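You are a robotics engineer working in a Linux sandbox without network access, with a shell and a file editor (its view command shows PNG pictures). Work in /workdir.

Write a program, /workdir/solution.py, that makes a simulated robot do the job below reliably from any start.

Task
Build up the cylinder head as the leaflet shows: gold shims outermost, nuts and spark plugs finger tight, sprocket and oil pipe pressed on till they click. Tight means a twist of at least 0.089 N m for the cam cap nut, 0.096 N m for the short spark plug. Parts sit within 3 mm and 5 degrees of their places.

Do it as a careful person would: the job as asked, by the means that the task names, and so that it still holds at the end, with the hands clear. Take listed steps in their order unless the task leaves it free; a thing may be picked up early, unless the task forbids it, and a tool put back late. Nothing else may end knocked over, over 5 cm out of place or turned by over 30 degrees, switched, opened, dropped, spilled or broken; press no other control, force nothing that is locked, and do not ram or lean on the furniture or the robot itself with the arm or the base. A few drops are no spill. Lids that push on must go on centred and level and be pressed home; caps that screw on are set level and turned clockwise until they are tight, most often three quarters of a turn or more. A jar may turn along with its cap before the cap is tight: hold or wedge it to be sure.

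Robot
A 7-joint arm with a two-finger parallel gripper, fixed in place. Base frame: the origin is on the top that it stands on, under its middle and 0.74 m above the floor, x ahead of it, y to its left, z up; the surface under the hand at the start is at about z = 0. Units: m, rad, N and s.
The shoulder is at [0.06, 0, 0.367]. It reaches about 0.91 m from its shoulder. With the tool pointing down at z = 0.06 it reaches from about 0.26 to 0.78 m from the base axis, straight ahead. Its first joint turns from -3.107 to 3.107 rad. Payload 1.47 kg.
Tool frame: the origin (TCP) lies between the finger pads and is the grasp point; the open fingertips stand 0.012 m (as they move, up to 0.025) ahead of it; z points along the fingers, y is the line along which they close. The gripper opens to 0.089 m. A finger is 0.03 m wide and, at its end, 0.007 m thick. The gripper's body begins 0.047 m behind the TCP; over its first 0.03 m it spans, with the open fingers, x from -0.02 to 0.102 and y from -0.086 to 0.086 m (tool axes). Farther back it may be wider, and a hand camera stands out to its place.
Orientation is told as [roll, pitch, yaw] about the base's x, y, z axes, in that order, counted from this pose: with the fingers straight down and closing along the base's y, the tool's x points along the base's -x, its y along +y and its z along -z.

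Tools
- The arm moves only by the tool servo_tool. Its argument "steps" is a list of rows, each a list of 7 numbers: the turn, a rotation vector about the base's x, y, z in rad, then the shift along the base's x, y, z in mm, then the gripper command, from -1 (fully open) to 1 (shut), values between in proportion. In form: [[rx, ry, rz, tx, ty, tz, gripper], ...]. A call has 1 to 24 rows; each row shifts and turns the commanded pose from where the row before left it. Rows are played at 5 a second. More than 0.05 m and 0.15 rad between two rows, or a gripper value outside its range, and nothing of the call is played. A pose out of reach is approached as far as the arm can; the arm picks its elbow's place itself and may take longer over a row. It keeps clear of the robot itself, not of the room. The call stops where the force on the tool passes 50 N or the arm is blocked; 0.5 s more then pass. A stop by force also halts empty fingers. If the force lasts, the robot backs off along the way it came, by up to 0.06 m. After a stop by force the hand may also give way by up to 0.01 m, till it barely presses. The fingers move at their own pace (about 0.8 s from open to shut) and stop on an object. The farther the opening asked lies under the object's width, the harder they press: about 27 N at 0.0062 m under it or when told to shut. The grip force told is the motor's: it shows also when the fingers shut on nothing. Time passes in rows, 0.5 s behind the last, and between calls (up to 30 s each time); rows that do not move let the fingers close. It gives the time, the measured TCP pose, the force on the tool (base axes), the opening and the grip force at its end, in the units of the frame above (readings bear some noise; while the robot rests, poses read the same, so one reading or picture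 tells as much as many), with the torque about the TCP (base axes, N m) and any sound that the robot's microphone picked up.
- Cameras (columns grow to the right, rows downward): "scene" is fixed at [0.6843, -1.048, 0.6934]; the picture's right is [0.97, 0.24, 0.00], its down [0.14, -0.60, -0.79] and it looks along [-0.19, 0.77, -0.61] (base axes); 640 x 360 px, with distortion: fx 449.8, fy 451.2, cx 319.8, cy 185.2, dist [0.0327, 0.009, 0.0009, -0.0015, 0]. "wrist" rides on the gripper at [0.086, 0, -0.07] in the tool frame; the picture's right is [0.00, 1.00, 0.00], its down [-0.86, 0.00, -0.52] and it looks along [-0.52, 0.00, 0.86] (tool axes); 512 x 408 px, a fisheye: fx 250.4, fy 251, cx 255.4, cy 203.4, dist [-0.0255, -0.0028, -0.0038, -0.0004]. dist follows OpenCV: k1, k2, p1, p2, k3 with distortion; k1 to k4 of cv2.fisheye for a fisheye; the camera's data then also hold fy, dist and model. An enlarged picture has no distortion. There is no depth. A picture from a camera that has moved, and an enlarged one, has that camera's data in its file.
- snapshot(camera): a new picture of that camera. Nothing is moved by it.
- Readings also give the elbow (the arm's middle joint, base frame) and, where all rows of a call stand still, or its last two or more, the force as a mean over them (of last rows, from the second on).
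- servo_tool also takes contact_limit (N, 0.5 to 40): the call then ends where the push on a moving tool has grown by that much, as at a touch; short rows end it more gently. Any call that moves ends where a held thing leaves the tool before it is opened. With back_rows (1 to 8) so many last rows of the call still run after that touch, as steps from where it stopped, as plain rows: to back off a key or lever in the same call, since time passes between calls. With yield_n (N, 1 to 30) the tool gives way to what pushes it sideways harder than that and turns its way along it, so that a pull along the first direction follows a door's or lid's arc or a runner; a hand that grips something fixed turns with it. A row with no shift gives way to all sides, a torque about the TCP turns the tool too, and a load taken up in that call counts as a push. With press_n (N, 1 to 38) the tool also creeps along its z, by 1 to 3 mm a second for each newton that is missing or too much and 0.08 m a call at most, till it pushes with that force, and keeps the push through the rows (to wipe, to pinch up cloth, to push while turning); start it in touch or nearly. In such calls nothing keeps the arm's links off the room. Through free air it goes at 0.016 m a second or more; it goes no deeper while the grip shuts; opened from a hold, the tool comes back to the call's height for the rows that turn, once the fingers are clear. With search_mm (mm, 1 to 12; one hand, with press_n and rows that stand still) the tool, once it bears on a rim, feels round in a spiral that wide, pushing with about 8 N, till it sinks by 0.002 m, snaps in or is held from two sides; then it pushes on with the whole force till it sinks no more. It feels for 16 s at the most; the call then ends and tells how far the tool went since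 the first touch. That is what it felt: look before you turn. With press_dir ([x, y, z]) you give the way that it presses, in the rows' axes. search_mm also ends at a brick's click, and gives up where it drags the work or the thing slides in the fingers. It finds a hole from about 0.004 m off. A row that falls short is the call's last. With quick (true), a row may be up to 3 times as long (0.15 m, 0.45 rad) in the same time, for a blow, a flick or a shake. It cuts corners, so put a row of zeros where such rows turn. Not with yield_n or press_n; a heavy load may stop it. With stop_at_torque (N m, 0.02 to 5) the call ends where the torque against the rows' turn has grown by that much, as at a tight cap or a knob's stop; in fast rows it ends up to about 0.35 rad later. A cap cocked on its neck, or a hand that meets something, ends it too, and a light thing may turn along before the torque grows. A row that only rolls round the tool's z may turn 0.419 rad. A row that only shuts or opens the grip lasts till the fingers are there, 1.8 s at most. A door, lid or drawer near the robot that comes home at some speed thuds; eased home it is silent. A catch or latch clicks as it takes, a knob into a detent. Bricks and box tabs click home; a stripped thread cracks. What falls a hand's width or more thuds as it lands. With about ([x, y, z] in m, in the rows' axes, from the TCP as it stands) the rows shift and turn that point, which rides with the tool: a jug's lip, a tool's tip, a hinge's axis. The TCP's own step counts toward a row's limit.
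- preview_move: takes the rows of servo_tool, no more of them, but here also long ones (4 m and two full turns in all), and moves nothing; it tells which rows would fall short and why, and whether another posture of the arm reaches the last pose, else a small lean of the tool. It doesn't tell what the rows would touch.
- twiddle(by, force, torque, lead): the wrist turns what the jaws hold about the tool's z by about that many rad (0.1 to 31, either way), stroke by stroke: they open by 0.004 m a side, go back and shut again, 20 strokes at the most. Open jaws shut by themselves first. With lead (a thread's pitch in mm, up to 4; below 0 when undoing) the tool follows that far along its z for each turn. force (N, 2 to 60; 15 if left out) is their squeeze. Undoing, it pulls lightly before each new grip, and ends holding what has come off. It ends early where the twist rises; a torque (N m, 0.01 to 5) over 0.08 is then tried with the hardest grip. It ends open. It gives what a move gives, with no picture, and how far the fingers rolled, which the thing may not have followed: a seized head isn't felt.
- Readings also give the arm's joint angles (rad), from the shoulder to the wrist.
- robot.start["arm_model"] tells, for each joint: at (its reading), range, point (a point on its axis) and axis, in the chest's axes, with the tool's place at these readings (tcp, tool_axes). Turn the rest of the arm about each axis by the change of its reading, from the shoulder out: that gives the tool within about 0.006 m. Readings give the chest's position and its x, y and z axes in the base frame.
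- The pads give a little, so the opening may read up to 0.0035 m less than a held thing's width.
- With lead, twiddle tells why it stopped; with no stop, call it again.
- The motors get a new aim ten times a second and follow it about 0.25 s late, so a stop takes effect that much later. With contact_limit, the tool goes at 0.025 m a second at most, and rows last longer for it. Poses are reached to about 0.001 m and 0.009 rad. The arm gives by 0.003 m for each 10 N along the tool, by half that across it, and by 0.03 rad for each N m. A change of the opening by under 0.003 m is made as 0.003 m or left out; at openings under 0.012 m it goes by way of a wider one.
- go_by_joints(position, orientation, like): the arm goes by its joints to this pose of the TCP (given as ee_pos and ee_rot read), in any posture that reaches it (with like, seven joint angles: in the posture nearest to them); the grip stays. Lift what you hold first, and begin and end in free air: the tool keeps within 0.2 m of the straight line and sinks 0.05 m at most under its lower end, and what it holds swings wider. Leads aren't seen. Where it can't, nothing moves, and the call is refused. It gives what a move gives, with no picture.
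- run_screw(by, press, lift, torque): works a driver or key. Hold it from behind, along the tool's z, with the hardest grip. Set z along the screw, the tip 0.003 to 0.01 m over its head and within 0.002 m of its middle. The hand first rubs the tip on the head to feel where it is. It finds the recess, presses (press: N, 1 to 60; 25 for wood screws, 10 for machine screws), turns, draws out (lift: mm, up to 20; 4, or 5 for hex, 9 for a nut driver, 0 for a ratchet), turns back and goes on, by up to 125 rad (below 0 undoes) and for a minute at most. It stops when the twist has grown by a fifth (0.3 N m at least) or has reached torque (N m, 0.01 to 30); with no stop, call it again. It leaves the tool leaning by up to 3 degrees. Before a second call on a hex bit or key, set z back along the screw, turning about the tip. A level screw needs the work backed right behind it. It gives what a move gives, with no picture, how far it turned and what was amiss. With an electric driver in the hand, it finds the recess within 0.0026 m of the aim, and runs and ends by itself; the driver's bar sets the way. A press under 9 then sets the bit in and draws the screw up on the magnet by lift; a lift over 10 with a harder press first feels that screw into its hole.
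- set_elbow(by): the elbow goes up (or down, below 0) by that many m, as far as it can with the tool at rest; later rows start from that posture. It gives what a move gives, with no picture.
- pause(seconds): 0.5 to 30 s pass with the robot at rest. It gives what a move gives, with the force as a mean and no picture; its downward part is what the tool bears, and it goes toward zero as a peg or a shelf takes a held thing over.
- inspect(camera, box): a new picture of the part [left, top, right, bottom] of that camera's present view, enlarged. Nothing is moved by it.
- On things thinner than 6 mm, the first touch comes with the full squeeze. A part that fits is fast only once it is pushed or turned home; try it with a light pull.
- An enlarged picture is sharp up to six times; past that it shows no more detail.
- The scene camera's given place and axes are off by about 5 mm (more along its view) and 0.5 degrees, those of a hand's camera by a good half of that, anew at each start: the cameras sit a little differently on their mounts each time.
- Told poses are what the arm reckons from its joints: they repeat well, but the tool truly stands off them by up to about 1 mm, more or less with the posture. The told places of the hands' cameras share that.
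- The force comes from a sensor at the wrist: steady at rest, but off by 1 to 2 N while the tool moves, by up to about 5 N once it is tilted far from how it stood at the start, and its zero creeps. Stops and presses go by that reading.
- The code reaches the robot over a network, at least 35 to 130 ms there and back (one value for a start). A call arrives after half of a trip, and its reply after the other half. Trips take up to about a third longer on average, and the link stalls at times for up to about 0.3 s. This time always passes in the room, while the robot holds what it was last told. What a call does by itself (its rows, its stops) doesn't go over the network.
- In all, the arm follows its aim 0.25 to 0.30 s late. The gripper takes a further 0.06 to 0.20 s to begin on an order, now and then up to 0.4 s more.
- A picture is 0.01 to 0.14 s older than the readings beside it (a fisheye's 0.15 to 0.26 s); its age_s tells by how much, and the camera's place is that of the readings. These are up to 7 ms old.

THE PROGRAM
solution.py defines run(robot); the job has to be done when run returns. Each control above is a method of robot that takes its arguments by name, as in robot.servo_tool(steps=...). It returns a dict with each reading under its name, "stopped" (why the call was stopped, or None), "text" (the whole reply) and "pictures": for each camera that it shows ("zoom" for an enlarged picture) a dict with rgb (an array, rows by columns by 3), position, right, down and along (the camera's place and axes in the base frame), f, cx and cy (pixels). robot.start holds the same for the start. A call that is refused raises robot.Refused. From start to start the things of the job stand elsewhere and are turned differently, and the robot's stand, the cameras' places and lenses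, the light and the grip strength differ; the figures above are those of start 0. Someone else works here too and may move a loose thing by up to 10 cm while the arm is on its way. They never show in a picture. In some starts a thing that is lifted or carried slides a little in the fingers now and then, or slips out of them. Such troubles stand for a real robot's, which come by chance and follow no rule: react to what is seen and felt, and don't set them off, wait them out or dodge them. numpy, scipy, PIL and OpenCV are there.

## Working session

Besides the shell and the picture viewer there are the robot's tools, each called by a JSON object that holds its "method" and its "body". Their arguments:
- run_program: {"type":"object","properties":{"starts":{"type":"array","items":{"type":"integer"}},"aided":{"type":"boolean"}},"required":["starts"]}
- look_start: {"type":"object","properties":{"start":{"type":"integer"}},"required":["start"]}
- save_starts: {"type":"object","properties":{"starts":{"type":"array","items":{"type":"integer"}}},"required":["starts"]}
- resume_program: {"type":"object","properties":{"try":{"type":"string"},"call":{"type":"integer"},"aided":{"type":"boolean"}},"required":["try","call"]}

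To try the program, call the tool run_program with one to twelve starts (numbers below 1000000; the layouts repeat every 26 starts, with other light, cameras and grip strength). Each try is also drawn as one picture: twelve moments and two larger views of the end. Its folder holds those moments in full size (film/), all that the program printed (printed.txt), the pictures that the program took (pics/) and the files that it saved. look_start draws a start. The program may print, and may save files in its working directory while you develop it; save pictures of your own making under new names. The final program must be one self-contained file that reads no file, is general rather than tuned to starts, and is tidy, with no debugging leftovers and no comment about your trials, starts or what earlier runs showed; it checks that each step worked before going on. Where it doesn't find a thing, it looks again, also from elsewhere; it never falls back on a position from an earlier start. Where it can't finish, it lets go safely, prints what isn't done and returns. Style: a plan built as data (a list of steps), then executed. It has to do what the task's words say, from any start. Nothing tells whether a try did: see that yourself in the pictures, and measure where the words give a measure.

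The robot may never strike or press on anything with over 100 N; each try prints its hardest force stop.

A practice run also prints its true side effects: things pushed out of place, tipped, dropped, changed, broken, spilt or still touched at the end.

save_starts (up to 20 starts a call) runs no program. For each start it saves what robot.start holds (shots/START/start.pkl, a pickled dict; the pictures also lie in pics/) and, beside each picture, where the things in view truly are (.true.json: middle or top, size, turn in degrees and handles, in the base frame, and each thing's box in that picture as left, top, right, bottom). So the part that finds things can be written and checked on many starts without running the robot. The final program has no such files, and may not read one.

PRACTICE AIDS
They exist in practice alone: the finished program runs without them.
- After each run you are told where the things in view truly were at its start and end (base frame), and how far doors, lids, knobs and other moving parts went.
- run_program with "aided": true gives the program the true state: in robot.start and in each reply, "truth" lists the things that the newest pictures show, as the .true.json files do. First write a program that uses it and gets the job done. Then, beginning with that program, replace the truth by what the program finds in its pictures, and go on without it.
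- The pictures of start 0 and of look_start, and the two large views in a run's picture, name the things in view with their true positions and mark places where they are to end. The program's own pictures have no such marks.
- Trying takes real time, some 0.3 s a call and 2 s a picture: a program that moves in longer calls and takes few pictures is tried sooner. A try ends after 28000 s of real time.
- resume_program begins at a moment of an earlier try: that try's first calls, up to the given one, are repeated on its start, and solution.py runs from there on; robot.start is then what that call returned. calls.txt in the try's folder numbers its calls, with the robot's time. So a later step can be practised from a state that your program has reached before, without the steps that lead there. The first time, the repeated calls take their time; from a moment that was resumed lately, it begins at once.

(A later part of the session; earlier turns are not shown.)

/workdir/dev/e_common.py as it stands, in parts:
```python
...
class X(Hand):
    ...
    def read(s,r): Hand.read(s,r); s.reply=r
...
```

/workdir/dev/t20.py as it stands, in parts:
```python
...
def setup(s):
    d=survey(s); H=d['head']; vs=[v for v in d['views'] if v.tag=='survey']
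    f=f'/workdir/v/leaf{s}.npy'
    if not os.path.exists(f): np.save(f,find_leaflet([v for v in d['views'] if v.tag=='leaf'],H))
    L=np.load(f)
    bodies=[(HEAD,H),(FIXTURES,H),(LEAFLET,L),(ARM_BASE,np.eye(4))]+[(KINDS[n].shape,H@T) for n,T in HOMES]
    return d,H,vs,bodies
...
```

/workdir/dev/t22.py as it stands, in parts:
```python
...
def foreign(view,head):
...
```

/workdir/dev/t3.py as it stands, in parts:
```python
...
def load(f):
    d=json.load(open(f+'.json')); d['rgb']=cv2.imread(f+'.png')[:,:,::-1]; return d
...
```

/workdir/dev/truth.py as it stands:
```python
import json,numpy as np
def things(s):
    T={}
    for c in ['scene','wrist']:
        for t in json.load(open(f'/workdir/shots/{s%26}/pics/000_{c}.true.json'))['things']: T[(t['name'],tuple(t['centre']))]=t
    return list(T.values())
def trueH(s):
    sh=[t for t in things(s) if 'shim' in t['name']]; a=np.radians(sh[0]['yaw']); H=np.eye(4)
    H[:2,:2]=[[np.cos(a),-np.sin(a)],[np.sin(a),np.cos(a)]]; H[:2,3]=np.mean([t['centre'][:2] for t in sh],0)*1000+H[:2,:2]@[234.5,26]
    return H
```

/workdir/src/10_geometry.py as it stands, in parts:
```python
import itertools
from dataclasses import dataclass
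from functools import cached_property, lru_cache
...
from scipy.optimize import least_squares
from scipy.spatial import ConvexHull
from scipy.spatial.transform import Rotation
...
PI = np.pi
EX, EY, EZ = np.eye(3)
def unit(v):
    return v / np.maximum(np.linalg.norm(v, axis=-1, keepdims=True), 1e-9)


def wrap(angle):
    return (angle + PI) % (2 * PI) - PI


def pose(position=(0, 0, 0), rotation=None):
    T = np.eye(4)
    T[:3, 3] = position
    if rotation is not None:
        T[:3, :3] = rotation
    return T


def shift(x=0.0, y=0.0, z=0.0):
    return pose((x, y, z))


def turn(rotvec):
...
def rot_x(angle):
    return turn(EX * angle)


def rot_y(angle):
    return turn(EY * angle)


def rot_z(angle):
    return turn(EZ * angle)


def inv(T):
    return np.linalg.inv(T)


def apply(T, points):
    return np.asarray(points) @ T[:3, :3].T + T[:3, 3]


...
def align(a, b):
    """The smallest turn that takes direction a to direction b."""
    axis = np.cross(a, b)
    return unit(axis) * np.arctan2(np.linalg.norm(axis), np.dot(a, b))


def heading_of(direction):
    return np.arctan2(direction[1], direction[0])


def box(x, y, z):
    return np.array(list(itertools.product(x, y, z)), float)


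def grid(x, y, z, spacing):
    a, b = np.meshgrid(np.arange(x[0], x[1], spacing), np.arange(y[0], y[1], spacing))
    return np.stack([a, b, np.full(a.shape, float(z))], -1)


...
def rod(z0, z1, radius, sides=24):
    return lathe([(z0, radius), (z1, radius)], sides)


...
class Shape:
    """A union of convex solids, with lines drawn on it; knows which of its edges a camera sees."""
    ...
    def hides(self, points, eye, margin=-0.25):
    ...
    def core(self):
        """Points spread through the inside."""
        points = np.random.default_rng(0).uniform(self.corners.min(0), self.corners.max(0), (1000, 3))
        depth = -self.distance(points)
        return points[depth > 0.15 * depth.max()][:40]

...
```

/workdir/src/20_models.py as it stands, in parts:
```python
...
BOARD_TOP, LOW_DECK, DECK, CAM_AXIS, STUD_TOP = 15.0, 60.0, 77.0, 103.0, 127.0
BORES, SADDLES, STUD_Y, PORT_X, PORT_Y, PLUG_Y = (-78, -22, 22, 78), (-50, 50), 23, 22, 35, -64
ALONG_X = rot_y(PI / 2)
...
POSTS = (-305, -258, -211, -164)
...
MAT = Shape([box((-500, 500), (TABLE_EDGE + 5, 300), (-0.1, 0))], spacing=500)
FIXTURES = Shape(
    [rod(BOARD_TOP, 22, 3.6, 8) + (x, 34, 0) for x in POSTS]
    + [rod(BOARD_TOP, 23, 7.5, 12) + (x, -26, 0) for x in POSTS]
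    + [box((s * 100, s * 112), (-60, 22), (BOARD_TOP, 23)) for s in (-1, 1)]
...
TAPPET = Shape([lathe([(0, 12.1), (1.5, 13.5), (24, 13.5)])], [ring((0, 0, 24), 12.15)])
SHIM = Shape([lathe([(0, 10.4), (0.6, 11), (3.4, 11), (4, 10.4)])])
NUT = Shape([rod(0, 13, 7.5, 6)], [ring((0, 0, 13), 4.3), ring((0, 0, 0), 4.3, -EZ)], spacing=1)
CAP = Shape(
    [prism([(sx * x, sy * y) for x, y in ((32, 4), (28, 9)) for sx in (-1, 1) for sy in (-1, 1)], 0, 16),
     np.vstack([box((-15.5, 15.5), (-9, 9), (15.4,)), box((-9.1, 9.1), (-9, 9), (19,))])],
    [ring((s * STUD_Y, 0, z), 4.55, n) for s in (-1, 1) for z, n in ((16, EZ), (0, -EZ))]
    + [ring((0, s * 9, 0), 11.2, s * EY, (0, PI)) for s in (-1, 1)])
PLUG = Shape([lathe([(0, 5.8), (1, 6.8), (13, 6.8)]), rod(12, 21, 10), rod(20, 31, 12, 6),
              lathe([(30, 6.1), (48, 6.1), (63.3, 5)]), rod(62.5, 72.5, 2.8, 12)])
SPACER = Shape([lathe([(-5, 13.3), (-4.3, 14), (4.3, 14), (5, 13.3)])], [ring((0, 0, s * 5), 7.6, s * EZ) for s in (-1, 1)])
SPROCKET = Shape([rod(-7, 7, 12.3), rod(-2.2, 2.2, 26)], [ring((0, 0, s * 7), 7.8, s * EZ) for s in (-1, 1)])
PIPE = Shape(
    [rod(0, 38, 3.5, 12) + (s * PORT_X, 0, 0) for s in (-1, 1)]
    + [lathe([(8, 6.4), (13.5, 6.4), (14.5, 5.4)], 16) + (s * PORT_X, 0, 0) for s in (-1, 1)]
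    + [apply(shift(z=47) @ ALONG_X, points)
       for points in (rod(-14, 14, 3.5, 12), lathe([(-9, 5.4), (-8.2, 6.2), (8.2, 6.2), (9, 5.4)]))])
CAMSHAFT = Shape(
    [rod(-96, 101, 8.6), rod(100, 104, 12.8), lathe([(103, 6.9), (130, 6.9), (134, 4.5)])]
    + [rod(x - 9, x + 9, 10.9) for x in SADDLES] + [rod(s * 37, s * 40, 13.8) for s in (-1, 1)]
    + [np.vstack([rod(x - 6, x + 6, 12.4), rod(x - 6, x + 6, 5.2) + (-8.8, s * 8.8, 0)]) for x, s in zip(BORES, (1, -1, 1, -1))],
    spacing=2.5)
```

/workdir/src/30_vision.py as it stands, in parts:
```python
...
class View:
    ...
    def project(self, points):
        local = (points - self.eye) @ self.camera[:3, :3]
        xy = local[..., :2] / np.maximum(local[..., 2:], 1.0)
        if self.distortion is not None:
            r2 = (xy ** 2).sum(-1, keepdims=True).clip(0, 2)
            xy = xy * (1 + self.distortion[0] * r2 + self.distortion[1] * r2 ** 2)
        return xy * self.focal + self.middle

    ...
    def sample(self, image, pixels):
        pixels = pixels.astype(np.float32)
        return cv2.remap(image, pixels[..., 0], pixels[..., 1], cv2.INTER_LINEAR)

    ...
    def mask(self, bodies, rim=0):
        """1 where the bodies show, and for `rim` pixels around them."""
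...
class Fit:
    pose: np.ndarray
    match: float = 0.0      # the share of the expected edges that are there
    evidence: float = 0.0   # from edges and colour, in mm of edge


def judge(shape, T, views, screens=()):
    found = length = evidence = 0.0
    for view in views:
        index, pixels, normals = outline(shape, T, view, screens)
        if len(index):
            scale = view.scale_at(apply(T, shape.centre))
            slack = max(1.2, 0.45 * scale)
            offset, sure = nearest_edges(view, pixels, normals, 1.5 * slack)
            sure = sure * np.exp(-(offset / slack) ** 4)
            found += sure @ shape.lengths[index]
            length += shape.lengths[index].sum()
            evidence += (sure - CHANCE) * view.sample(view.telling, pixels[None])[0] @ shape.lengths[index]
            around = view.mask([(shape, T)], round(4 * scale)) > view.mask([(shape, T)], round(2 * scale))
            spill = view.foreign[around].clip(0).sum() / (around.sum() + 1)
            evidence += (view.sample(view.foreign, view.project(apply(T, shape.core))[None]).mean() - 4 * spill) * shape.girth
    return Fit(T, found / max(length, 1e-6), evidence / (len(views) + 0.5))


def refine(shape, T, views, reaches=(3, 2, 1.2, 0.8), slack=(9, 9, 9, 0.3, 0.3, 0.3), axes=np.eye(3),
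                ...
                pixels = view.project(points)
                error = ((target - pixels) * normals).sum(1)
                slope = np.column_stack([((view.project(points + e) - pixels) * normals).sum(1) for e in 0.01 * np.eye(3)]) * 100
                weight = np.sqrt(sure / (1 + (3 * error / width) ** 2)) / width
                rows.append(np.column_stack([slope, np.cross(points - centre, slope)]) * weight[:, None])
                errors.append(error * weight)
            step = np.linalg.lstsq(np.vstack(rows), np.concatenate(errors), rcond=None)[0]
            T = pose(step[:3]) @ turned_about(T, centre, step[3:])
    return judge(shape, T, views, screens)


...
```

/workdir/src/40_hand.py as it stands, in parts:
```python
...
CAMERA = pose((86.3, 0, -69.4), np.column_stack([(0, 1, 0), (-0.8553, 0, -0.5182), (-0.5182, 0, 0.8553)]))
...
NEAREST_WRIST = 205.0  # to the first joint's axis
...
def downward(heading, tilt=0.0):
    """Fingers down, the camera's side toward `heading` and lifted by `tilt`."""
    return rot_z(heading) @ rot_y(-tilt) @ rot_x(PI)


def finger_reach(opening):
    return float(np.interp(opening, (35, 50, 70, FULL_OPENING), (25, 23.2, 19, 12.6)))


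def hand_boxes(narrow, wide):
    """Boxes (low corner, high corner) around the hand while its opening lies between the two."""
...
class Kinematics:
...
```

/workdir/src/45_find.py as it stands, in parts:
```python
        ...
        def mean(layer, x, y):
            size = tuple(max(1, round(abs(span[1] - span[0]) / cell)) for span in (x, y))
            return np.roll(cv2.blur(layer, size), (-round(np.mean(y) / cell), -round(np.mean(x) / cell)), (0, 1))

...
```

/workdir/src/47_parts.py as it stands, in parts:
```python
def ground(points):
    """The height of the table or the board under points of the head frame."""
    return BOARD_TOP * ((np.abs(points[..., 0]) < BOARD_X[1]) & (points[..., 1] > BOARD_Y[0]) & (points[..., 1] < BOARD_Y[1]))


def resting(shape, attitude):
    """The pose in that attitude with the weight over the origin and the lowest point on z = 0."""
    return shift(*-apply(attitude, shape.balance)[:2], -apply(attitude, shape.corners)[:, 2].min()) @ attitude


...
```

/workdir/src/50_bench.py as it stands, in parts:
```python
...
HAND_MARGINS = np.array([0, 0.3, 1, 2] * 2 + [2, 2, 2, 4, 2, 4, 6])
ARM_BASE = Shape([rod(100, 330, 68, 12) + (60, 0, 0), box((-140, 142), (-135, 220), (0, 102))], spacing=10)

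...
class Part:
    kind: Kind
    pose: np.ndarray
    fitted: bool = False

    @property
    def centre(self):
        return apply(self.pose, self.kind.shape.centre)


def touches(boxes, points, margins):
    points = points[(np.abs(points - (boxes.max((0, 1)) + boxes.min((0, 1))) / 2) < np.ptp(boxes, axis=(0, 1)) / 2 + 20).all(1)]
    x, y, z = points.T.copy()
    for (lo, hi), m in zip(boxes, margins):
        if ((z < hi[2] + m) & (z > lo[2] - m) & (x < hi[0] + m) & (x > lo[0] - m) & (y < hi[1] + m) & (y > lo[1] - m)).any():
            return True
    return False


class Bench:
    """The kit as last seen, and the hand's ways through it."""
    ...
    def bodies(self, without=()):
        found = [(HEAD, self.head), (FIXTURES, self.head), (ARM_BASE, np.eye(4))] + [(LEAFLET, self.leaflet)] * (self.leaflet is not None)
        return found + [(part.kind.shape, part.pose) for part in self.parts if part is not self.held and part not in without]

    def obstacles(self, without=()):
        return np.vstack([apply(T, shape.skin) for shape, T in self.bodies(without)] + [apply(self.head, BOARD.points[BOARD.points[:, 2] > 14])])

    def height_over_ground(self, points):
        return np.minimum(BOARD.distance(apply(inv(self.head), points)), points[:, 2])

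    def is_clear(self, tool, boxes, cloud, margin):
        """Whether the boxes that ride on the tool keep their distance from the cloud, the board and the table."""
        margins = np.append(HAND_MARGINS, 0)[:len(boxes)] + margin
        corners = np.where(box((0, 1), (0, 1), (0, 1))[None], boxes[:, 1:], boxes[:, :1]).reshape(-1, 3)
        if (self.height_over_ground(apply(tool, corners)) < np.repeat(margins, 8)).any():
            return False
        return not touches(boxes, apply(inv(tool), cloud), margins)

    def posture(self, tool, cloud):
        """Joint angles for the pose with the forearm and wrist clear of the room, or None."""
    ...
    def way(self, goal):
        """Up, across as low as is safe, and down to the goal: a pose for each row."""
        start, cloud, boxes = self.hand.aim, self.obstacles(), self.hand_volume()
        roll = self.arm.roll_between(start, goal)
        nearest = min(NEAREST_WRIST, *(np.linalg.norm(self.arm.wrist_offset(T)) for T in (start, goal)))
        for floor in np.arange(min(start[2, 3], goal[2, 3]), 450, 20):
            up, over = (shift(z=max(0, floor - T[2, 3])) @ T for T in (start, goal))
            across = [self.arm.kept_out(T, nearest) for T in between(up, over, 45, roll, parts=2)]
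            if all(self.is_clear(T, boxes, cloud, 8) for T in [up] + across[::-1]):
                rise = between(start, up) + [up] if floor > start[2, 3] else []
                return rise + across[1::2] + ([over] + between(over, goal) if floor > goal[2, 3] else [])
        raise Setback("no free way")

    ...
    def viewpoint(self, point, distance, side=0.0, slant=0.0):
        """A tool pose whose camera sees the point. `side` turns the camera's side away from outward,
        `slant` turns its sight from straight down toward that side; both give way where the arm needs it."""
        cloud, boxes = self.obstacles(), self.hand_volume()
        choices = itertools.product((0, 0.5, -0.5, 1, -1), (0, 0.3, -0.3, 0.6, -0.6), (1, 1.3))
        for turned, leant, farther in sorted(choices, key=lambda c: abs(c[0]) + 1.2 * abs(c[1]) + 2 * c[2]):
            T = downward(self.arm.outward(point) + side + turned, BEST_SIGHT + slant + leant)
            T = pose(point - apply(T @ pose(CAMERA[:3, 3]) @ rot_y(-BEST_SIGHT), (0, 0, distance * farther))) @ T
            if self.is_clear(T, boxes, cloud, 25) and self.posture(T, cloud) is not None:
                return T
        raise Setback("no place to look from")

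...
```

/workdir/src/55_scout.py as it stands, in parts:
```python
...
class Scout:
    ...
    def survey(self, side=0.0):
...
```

```bash
cd /workdir
python3 - <<'EOF'
def sub(f,a,b,n=1):
    s=open(f).read(); assert a in s,(f,a); open(f,'w').write(s.replace(a,b) if n==0 else s.replace(a,b,n))
m='src/20_models.py'
sub(m,"""FIXTURES = Shape(
    [rod(BOARD_TOP, 22, 3.6, 8) + (x, 34, 0) for x in POSTS]
    + [rod(BOARD_TOP, 23, 7.5, 12)""","""PEGS = Shape([rod(BOARD_TOP, 22, 3.6, 8) + (x, 34, 0) for x in POSTS])
FIXTURES = Shape(
    [rod(BOARD_TOP, 23, 7.5, 12)""")
v='src/30_vision.py'
sub(v,"""    evidence: float = 0.0   # from edges and colour, in mm of edge
""","""    evidence: float = 0.0   # from edges and colour, in mm of edge
    length: float = 0.0     # of the edges that should show, mm
""")
sub(v,"def judge(shape, T, views, screens=()):","def judge(shape, T, views, screens=(), tolerance=0.45):")
sub(v,"slack = max(1.2, 0.45 * scale)","slack = max(1.2, tolerance * scale)")
sub(v,"""            around = view.mask([(shape, T)], round(4 * scale)) > view.mask([(shape, T)], round(2 * scale))
            spill = view.foreign[around].clip(0).sum() / (around.sum() + 1)
            evidence += (view.sample(view.foreign, view.project(apply(T, shape.core))[None]).mean() - 4 * spill) * shape.girth
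    return Fit(T, found / max(length, 1e-6), evidence / (len(views) + 0.5))
""","""            if view.foreign.any():
                around = view.mask([(shape, T)], round(4 * scale)) > view.mask([(shape, T)], round(2 * scale))
                spill = view.foreign[around].clip(0).sum() / (around.sum() + 1)
                evidence += (view.sample(view.foreign, view.project(apply(T, shape.core))[None]).mean() - 4 * spill) * shape.girth
    return Fit(T, found / max(length, 1e-6), evidence / (len(views) + 0.5), length)
""")
sub(v,"    return judge(shape, T, views, screens)\n","    return judge(shape, T, views, screens, min(0.45, 0.6 * reaches[-1]))\n")
EOF
cat > src/25_kinds.py <<'EOF'


@dataclass(eq=False)
class Kind:
    name: str
    shape: Shape
    count: int
    pinches: tuple          # where the pads may bear: (point between them, closing direction, width, dislike)
    spins: int = 1          # in how many rolls about its z it is gripped alike
    rests: tuple = ()       # how it may lie: (attitude with the long side along x, headings to try)
    props: tuple = ()       # the slopes at which it may be propped on something
    tint: tuple = None      # weights of log red, green and blue that come to over 1 on it
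    flip: np.ndarray = None  # turns it end for end, where both ends are alike
    bites: tuple = (4, 7)   # how far the fingertips pass the point between the pads

    @cached_property
    def symmetries(self):
        ends = [np.eye(4)] + [self.flip] * (self.flip is not None)
        return np.array([end @ roll for end in ends for roll in rolls(self.spins)])


def headings(span, step):
    return np.radians(np.arange(0, span, step))


def rolls(count):
    return np.array([rot_z(a) for a in headings(360, 360 / count)])


def end_for_end(length):
    return shift(z=length) @ rot_x(PI)


ROUND = 24
UPRIGHT, INVERTED, ON_SIDE, ON_FLAT = np.eye(4), rot_x(PI), rot_x(PI / 2), ALONG_X @ rot_z(PI / 6)
GOLD, BLUE = (0.7, 0.7, -1.4), (-2, 0, 2)
KINDS = {kind.name: kind for kind in (
    Kind("plug", PLUG, 2, [((0, 0, z), EY, 12, 0) for z in (42, 49)], ROUND,
         ((ON_FLAT, headings(360, 10)),), (-0.3, -0.15, 0.15, 0.3)),
    Kind("tappet", TAPPET, 4, [((0, 0, 20), EY, 27, 0), ((0, 0, 10), EY, 27, 0.1)], ROUND,
         ((UPRIGHT, [0]), (ON_FLAT, headings(180, 15)))),
    Kind("nut", NUT, 4, [((0, 0, 10), EY, 13, 0), ((0, 0, 10), EX, 15, 0.6)], 6,
         ((UPRIGHT, headings(60, 20)), (ON_FLAT, headings(180, 20))), tint=GOLD, flip=end_for_end(13)),
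    Kind("cap", CAP, 2, [((0, 0, 10), EX, 64, 0), ((0, 0, 11), EY, 18, 0.2)]
         + [((22, 0, 9), s * axis, width, 0.6) for s in (-1, 1) for axis, width in ((EY, 18), (EZ, 16))], 2,
         ((UPRIGHT, headings(180, 10)), (INVERTED, headings(180, 10)), (ON_SIDE, headings(360, 10))), (-0.33, 0.33)),
    *(Kind(name, SHIM, 2, [((0, 0, 2), EY, 22, 0)], ROUND, ((UPRIGHT, [0]),), tint=tint, flip=end_for_end(4), bites=(1.4,))
      for name, tint in (("gold shim", GOLD), ("blue shim", BLUE))),
    Kind("camshaft", CAMSHAFT, 1, [((0, 0, 0), s * EY, 17.4, 0) for s in (-1, 1)]),
    Kind("spacer", SPACER, 1, [((0, 0, 0), s * EY, 28, 0) for s in (-1, 1)]),
    Kind("sprocket", SPROCKET, 1, [((0, 0, 0), s * EY, 55, 0) for s in (-1, 1)]),
    Kind("oil pipe", PIPE, 1, [((0, 0, 47), EY, 12.6, 0)], 2))}
SHIMS = KINDS["gold shim"], KINDS["blue shim"]
SHIM_POSTS = [shift(x, -26.4, 23) for x in POSTS]
HOMES = [("camshaft", shift(0, 131.6, 75) @ ALONG_X), ("spacer", shift(225.2, 3.6, 35) @ ALONG_X),
         ("sprocket", shift(290.2, 3.6, 48) @ ALONG_X), ("oil pipe", shift(250, 99, 20.5))]


@dataclass(eq=False)
class Step:
    """One part and its place on the head."""
    kind: Kind
    seat: np.ndarray        # the part's pose when home, in the head frame
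    engage: float           # how far short of the seat it can first touch
    push: float             # the force at which a push toward the seat ends, N
    play: float = 1.5       # how far short of the seat it may be let go
    thread: float = 0.0     # the last mm of the way that are screwed
    clicks: bool = False
    way_out: tuple = (0, 0, 1)
    part: "Part" = None     # the part that is on the seat or on its way in
    fast: bool = False      # screwed tight or clicked

    def __str__(self):
        return f"{self.kind.name} at ({self.seat[0, 3]:.0f}, {self.seat[1, 3]:.0f})"

    def pose_at(self, head, gap):
        return head @ pose(np.array(self.way_out) * gap) @ self.seat


def build_plan():
    """The leaflet's steps, in its order."""
    return [
        *(Step(KINDS["tappet"], shift(x, 0, 63), engage=14, push=7, play=2.5) for x in BORES),
        *(Step(KINDS["gold shim" if abs(x) == max(BORES) else "blue shim"], shift(x, 0, 86), engage=1.5, push=3, play=2.5) for x in BORES),
        Step(KINDS["camshaft"], shift(z=CAM_AXIS) @ ALONG_X, engage=11, push=10),
        *(Step(KINDS["cap"], shift(x, 0, CAM_AXIS) @ rot_z(PI / 2), engage=24, push=8) for x in SADDLES),
        *(Step(KINDS["nut"], shift(x, s * STUD_Y, 119), engage=8, push=3, thread=7) for x in SADDLES for s in (-1, 1)),
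        Step(KINDS["spacer"], shift(109, 0, CAM_AXIS) @ ALONG_X, engage=30, push=5, way_out=(1, 0, 0)),
        Step(KINDS["sprocket"], shift(122, 0, CAM_AXIS) @ ALONG_X, engage=19, push=8, clicks=True, way_out=(1, 0, 0)),
        Step(KINDS["oil pipe"], shift(0, PORT_Y, 68.5), engage=8.5, push=6, clicks=True),
        *(Step(KINDS["plug"], shift(x, PLUG_Y, 48), engage=12, push=4, play=4, thread=5.5) for x in SADDLES)]
EOF
cat > src/60_grasp.py <<'EOF'

# ---------------------------------------------------------------- choosing how to take a part and where to put it

HOVER = 40.0
LEAN_RANGE = np.radians((-36, 63))
# Room beside each pad, distance of the hand from other things, and the dislike of having no more than that.
ROOMS = ((2.5, 0.3, 1.0), (4.0, 1.2, 0.25), (5.0, 3.0, 0.0))
SET_DOWN_COST = 1.2


@dataclass(eq=False)
class Hold:
    tool: np.ndarray    # in the part's frame
    width: float
    cost: float

    @property
    def axial(self):
        return self.tool[2, 2] < -0.999 and np.hypot(*self.tool[:2, 3]) < 0.1


@dataclass
class Stance:
    tool: np.ndarray
    opening: float
    cost: float


@dataclass
class Move:
    hold: Hold
    pick: Stance
    put: Stance
    to_seat: bool = False

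    @property
    def cost(self):
        return self.hold.cost + self.pick.cost + self.put.cost


@lru_cache
def holds_of(kind):
    """Every way of pinching the part in which nothing but the pads touches it."""
    holds = []
    for point, closing, width, dislike in kind.pinches:
        frame = pose(point) @ turn(align(EY, closing) if closing[1] > -1 else PI * EZ)
        boxes = hand_boxes(width + 1.5, width + 1.5)
        for swing, aside, bite in itertools.product(headings(360, 10), (0, -6, 6, -11, 11), kind.bites):
            tool = frame @ rot_y(swing) @ shift(-aside, 0, bite - finger_reach(width))
            if not touches(boxes, apply(inv(tool), kind.shape.skin), 0 * HAND_MARGINS):
                holds.append(Hold(tool, width, dislike + 0.003 * aside ** 2 + 0.02 * (max(kind.bites) - bite)))
    return holds


def retreat_of(tool):
    """The way out of a pinch: as nearly upward as the pads allow."""
    return unit(EZ - tool[2, 1] * tool[:3, 1])


class Planner:
    def __init__(self, bench):
        self.bench, self.arm = bench, bench.arm

    def ranked(self, tools, extra=0.0):
        """The tool poses that the arm may well reach, the handiest first: (cost, pose)."""
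        x, y, z, place = np.moveaxis(tools[:, :3], -1, 0)
        lean, bank = np.arctan2(x[:, 2], -z[:, 2]), np.arcsin(y[:, 2].clip(-1, 1))
        wrist = (place - 200 * z - self.arm.shoulder)[:, :2]
        side = wrap(heading_of(y.T) + PI / 2 - heading_of(wrist.T))
        stretch = self.arm.stretch(tools)
        cost = extra + lean ** 2 * np.where(lean < 0, 1.6, 0.8) + 5 * bank ** 2 + 0.04 * side ** 2 + 6 * (stretch - 0.92).clip(0)
        valid = ((LEAN_RANGE[0] < lean) & (lean < LEAN_RANGE[1]) & (np.abs(bank) < 0.56) & (np.abs(side) < 2.8)
                 & (stretch < 0.985) & (np.linalg.norm(wrist, axis=1) > NEAREST_WRIST))
        return [(cost[k], tools[k]) for k in np.argsort(cost) if valid[k]]

    def room(self, tool, width, cloud, way_in=np.zeros(3)):
        """The best stance at the pose that the hand can get to from above, or from `way_in`, and leave upward."""
        stance = None
        for gap, margin, dislike in ROOMS:
            boxes, up = hand_boxes(width, width + 2 * gap), retreat_of(tool)
            path = [0 * up, 12 * up, 25 * up, HOVER * up, HOVER * up + 40 * EZ] + [way_in, way_in / 2] * int(way_in.any())
            if not all(self.bench.is_clear(pose(offset) @ tool, boxes, cloud, margin, 0.3) for offset in path):
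                break
            stance = Stance(tool, width + 2 * gap, dislike)
        return stance

    def best_stance(self, ranked, part, hold, cloud, limit, way_in=np.zeros(3)):
        best, screens = None, [(shape, inv(T)) for shape, T in self.bench.bodies([part]) if shape.radius > 100]
        for cost, tool in ranked:
            if cost >= limit:
                break
            stance = self.room(tool, hold.width, cloud, way_in)
            if stance:
                hover = pose(HOVER * retreat_of(tool)) @ tool
                points, eye = apply(tool @ inv(hold.tool), part.kind.shape.core[:8]), apply(hover, CAMERA[:3, 3])
                hidden = np.any([shape.hides(apply(S, points), apply(S, eye)) for shape, S in screens], axis=0)
                stance.cost += cost + 1.2 * hidden.mean() * (not way_in.any())
                if stance.cost < limit and all(self.bench.posture(T, cloud) is not None for T in (tool, hover, pose(way_in) @ tool)):
                    best, limit = stance, stance.cost
        return best

    def choose(self, part, holds, puts_for, limit=np.inf, way_in=np.zeros(3)):
        """The cheapest move; `puts_for` ranks the tool poses at which a hold may put the part."""
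        cloud, options, best = self.bench.obstacles([part]), [], None
        for hold in holds:
            picks = self.ranked(part.pose @ part.kind.symmetries @ hold.tool)
            puts = picks and puts_for(hold)
            if puts:
                options.append((hold.cost + picks[0][0] + puts[0][0], hold, picks, puts))
        for least, hold, picks, puts in sorted(options, key=lambda option: option[0]):
            if least >= limit:
                break
            pick = self.best_stance(picks, part, hold, cloud, limit - hold.cost - puts[0][0])
            put = pick and self.best_stance(puts, part, hold, cloud, limit - hold.cost - pick.cost, way_in)
            if put:
                best = Move(hold, pick, put)
                limit = best.cost
        return best

    def to_seat(self, part, step, axial=False):
        head = self.bench.head
        seats = step.pose_at(head, step.thread + step.play - 1.5) @ rolls(ROUND if step.thread else step.kind.spins)
        holds = [hold for hold in holds_of(part.kind) if hold.axial or not axial]
        way_in = head[:3, :3] @ step.way_out * (step.engage + 10)
        move = self.choose(part, holds, lambda hold: self.ranked(seats @ hold.tool), way_in=way_in)
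        return move and replace(move, to_seat=True)

    def to_bench(self, part, limit=np.inf, spots=None):
        """A move that sets the part down on a free spot, as nearly upright as may be. It may be let go
        leaning by less than would topple it."""
        kind = part.kind
        ups = np.unique(np.round([attitude[2, :3] @ S[:3, :3] for attitude, _ in kind.rests for S in kind.symmetries], 3) + 0.0, axis=0)
        spots = self.free_spots(part)
        frames = np.array([pose(spot) @ roll for spot in spots for roll in rolls(ROUND)])

        def puts_for(hold):
            found = []
            for x, y, z, rise in np.column_stack([ups @ hold.tool[:3, :3], ups[:, 2]]):
                lean = np.arctan2(x, -z)
                for left in np.radians((0, 10, 20, 28)) if abs(y) < 0.05 else ():
                    tool = downward(0, lean - np.sign(lean) * left)
                    tool = pose(resting(kind.shape, tool @ inv(hold.tool))[:3, 3] - (tool @ inv(hold.tool))[:3, 3]) @ tool
                    boxes = hand_boxes(hold.width, hold.width + 8)
                    if left <= abs(lean) and (apply(tool, corners_of(boxes))[:, 2] > np.repeat(HAND_MARGINS, 8) + 1).all():
                        found += self.ranked(frames @ tool, 3 * left ** 2 + 2 * np.arccos(rise) + SET_DOWN_COST)[:30]
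            return sorted(found, key=lambda put: put[0])

        return self.choose(part, holds_of(kind), puts_for, limit) if len(ups) and len(spots) else None

    def free_spots(self, part):
        """A few places with room all round, well within reach and near the part."""
        bench = self.bench
        local = grid((-460, 461), (-100, 260), 0, 15).reshape(-1, 3)
        local[:, 2] = ground(local)
        level = np.all([ground(local + offset) == local[:, 2] for offset in box((-1, 1), (-1, 1), (0,)) * (part.kind.shape.radius + 12)], axis=0)
        places = apply(bench.head, local[level & (local[:, 2] <= BOARD_TOP)])
        cloud = bench.obstacles([part])
        room = cKDTree(cloud[cloud[:, 2] > BOARD_TOP + 1, :2]).query(places[:, :2])[0] - part.kind.shape.radius
        reach = np.linalg.norm((places - self.arm.shoulder)[:, :2], axis=1)
        cost = (np.linalg.norm(places - part.centre, axis=1) / 400 + (60 - room).clip(0) / 20
                + (np.abs(reach - 500) - 120).clip(0) / 50 + 0.3 * (places[:, 2] < BOARD_TOP / 2))
        spots = []
        for k in np.argsort(cost):
            if room[k] > 25 and len(spots) < 4 and all(np.linalg.norm(places[k] - spot) > 60 for spot in spots):
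                spots.append(places[k])
        return spots
EOF
python3 - <<'EOF'
def sub(f,a,b,n=1):
    s=open(f).read(); assert a in s,(f,a); open(f,'w').write(s.replace(a,b) if n==0 else s.replace(a,b,n))
g='src/10_geometry.py'
sub(g,"from dataclasses import dataclass","from dataclasses import dataclass, replace")
sub(g,"from scipy.spatial import ConvexHull","from scipy.spatial import ConvexHull, cKDTree")
b='src/50_bench.py'
sub(b,'''    fitted: bool = False
''','''    fitted: bool = False    # on the head
    examined: bool = False  # seen from near since it came to lie there
    failures: int = 0
''')
sub(b,'''def touches(boxes''','''def corners_of(boxes):
    return np.where(UNIT_CUBE, boxes[:, 1:], boxes[:, :1]).reshape(-1, 3)


def touches(boxes''')
sub(b,"ARM_BASE = ","UNIT_CUBE = box((0, 1), (0, 1), (0, 1)) > 0\nARM_BASE = ")
sub(b,"for shape, T in self.bodies(without)] + [","for shape, T in self.bodies(without) + [(PEGS, self.head)]]\n                         + [")
sub(b,'''    def is_clear(self, tool, boxes, cloud, margin):
        """Whether the boxes that ride on the tool keep their distance from the cloud, the board and the table."""
        margins = np.append(HAND_MARGINS, 0)[:len(boxes)] + margin
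        corners = np.where(box((0, 1), (0, 1), (0, 1))[None], boxes[:, 1:], boxes[:, :1]).reshape(-1, 3)
        if (self.height_over_ground(apply(tool, corners)) < np.repeat(margins, 8)).any():
            return False
        return not touches(boxes, apply(inv(tool), cloud), margins)
''','''    def is_clear(self, tool, boxes, cloud, margin, headroom):
        """Whether the boxes that ride on the tool keep a margin from the cloud, and headroom over board and table."""
        margins = np.append(HAND_MARGINS, 0)[:len(boxes)]
        if (self.height_over_ground(apply(tool, corners_of(boxes))) < np.repeat(margins, 8) + headroom).any():
            return False
        return not touches(boxes, apply(inv(tool), cloud), margins + margin)
''')
sub(b,"self.is_clear(T, boxes, cloud, 8)","self.is_clear(T, boxes, cloud, 8, 34)")
sub(b,"self.is_clear(T, boxes, cloud, 25)","self.is_clear(T, boxes, cloud, 25, 40)")
EOF
cat > dev/t40.py <<'EOF'
# offline planner test: whole plan on the surveyed layouts
from t20 import *
class FakeHand: pass
def bench_of(s):
    d=survey(s); H=d['head']; st=pickle.load(open(f'/workdir/shots/{s%26}/start.pkl','rb'))
    h=FakeHand(); h.arm=Kinematics(st); h.opening=40; h.aim=shift(400,0,300)@downward(0)
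    b=Bench(h); b.head=H; b.leaflet=np.load(f'/workdir/v/leaf{s}.npy')
    b.parts=[Part(KINDS[n],H@T) for n,T in HOMES]+[Part(SHIMS[k%2],H@T) for k,T in enumerate(SHIM_POSTS)]+[Part(KINDS[n],T) for n,T in pickle.load(open(f'/workdir/v/parts{s}.pkl','rb'))]
    return b
def lean(T): return '%d/%d'%(np.degrees(np.arctan2(T[2,0],-T[2,2])),np.degrees(np.arcsin(T[2,1])))
def desc(b,m,p):
    return 'c%.1f(h%.1f) w%d pick %s o%d put %s o%d'%(m.cost,m.hold.cost,m.hold.width,lean(m.pick.tool),m.pick.opening-m.hold.width,lean(m.put.tool),m.put.opening-m.hold.width)
if __name__=='__main__':
  for s in map(int,sys.argv[1:]):
    b=bench_of(s); pl=Planner(b); T0=time.time()
    for step in build_plan():
        loose=sorted([p for p in b.parts if p.kind is step.kind and not p.fitted],key=lambda p:-abs(p.pose[2,2]))
        if not loose: print(s,step,'missing'); continue
        p=loose[0]; where=apply(inv(b.head),p.centre).round(); out=[]; t=time.time()
        for k in range(4):
            m=pl.to_seat(p,step,step.kind.name=='nut')
            if m is None or m.cost>2.5: m=pl.to_bench(p,m.cost if m else np.inf) or m
            if m is None: out.append('NONE'); break
            out.append(('seat ' if m.to_seat else 'down ')+desc(b,m,p))
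            T=m.put.tool@inv(m.hold.tool)
            if m.to_seat: break
            ups=[a[2,:3]@S[:3,:3] for a,_ in p.kind.rests for S in p.kind.symmetries]; up=max(ups,key=lambda u:T[2,:3]@u)
            out[-1]+=' left %d z%.0f at %s'%(np.degrees(np.arccos(min(1,T[2,:3]@up))),up[2],apply(inv(b.head),T[:3,3]).round())
            R=turn(align(T[:3,:3]@up,EZ))@pose(rotation=T[:3,:3]); c=apply(T,p.kind.shape.balance); p.pose=shift(c[0],c[1],ground(apply(inv(b.head),c)))@resting(p.kind.shape,R)
        if len(out)>1 or m is None or m.cost>1.0 or time.time()-t>4: print(s,step.kind.name,where,'z%.1f'%loose[0].pose[2,2],'%.0fs'%(time.time()-t),' | '.join(out),flush=True)
        p.pose=step.pose_at(b.head,0); p.fitted=True
    print(s,'total %.0fs'%(time.time()-T0))
EOF
sed -i 's/+\[(KINDS\[n\].shape,H@T) for n,T in HOMES\]/+[(KINDS[n].shape,H@T) for n,T in HOMES]+[(SHIM,H@T) for T in SHIM_POSTS]/' dev/t20.py
cd dev; OMP_NUM_THREADS=1 python3 t40.py 1 6
```

```text
1 gold shim [-305.  -26.   25.] z1.0 3s seat c1.6(h0.1) w22 pick 0/0 o10 put 0/0 o5
1 blue shim [-258.  -26.   25.] z1.0 2s seat c1.1(h0.0) w22 pick 0/0 o10 put 0/0 o5
1 blue shim [-164.  -26.   25.] z1.0 3s seat c1.0(h0.0) w22 pick 0/0 o10 put 0/0 o5
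1 gold shim [-211.  -26.   25.] z1.0 2s seat c1.1(h0.0) w22 pick 0/0 o10 put 0/0 o5
1 cap [-158.   18.   24.] z1.0 2s seat c1.3(h1.0) w18 pick 0/0 o8 put 0/0 o10
1 nut [-334.   20.   22.] z1.0 1s down c1.3(h0.1) w13 pick 10/0 o10 put 10/0 o10 left 0 z1 at [-220.  125.   15.] | seat c0.0(h0.0) w13 pick 0/0 o10 put 0/0 o10
1 nut [ 120. -135.    6.] z1.0 1s down c3.9(h1.0) w15 pick 0/0 o10 put 61/0 o10 left 28 z1 at [410. -97.   3.] | seat c0.0(h0.0) w13 pick 0/0 o10 put 0/0 o10
1 nut [-351.   59.    6.] z1.0 1s down c5.6(h1.0) w15 pick 20/0 o10 put 20/0 o10 left 0 z0 at [-214.  128.   21.] | down c3.6(h1.0) w15 pick 49/0 o10 put -12/0 o10 left 28 z1 at [-223.  123.   18.] | seat c0.0(h0.0) w13 pick 0/0 o10 put 0/0 o10
1 plug [ 306. -143.    9.] z-0.0 1s down c6.2(h0.4) w12 pick 5/14 o5 put 9/0 o10 left 0 z0 at [388. -14.  12.] | seat c1.5(h0.1) w12 pick -30/0 o10 put 59/0 o10
1 plug [ 190. -125.   25.] z0.0 0s seat c1.5(h0.0) w12 pick -29/0 o10 put 59/0 o10
1 total 23s
6 tappet [-367. -140.   14.] z1.0 2s down c2.5(h0.0) w27 pick -20/0 o10 put 50/0 o10 left 19 z1 at [-444.  -97.    4.] | seat c0.1(h0.1) w27 pick 0/0 o10 put 0/0 o10
6 gold shim [-305.  -26.   25.] z1.0 2s seat c1.0(h0.0) w22 pick 0/0 o10 put 0/0 o5
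6 blue shim [-258.  -26.   25.] z1.0 2s seat c1.0(h0.0) w22 pick 0/0 o10 put 0/0 o5
6 blue shim [-164.  -26.   25.] z1.0 3s seat c1.0(h0.0) w22 pick 0/0 o10 put 0/0 o5
6 gold shim [-211.  -26.   25.] z1.0 2s seat c1.0(h0.0) w22 pick 0/0 o10 put 0/0 o5
6 cap [-386.  134.    9.] z-1.0 9s down c8.0(h0.4) w18 pick -9/0 o10 put 0/0 o10 left 9 z-1 at [-430.  -69.   21.] | down c7.6(h0.0) w64 pick 0/0 o10 put 0/0 o10 left 0 z-1 at [-430.  -70.   19.] | down c7.5(h0.0) w64 pick 0/0 o10 put 0/0 o10 left 0 z-1 at [-430.  -70.   19.] | down c7.5(h0.0) w64 pick 0/0 o10 put 0/0 o10 left 0 z-1 at [-430.  -70.   19.]
6 cap [ 16. 214.   9.] z0.0 11s down c6.3(h0.4) w64 pick -10/0 o10 put 52/0 o10 left 27 z0 at [-456.  -63.   17.] | down c4.3(h0.0) w64 pick 0/0 o10 put 0/0 o10 left 0 z0 at [-398.   -2.    9.] | down c4.3(h0.0) w64 pick 0/0 o10 put 0/0 o10 left 0 z0 at [-428.  -62.    9.] | down c4.3(h0.0) w64 pick 0/0 o10 put 0/0 o10 left 0 z0 at [-428.  -62.    9.]
6 nut [  41. -138.    6.] z1.0 3s down c5.1(h0.8) w15 pick 0/0 o10 put 0/0 o10 left 0 z0 at [134. 112.  21.] | down c5.0(h0.7) w15 pick 0/0 o10 put 0/0 o10 left 0 z0 at [-192.  -94.   21.] | down c3.6(h1.0) w15 pick 50/0 o10 put -12/0 o10 left 28 z1 at [-431. -103.    3.] | seat c0.0(h0.0) w13 pick 0/0 o10 put 0/0 o10
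6 nut [-287.  183.    6.] z0.0 5s down c7.1(h1.0) w15 pick -29/0 o5 put -20/0 o10 left 10 z0 at [-432.  -76.    9.] | down c5.0(h0.7) w15 pick 0/0 o10 put 0/0 o10 left 0 z0 at [-428.  -64.    6.] | down c5.0(h0.7) w15 pick 0/0 o10 put 0/0 o10 left 0 z0 at [-428.  -64.    6.] | down c5.0(h0.7) w15 pick 0/0 o10 put 0/0 o10 left 0 z0 at [-428.  -64.    6.]
6 nut at (50, 23) missing
6 plug [ 287. -108.   25.] z0.1 0s NONE
6 plug [ -27. -145.    9.] z0.0 1s down c5.8(h0.1) w12 pick 0/-14 o5 put 0/0 o10 left 0 z0 at [-453.  -74.   12.] | seat c1.5(h0.1) w12 pick -30/0 o10 put 59/0 o10
6 total 44s
```

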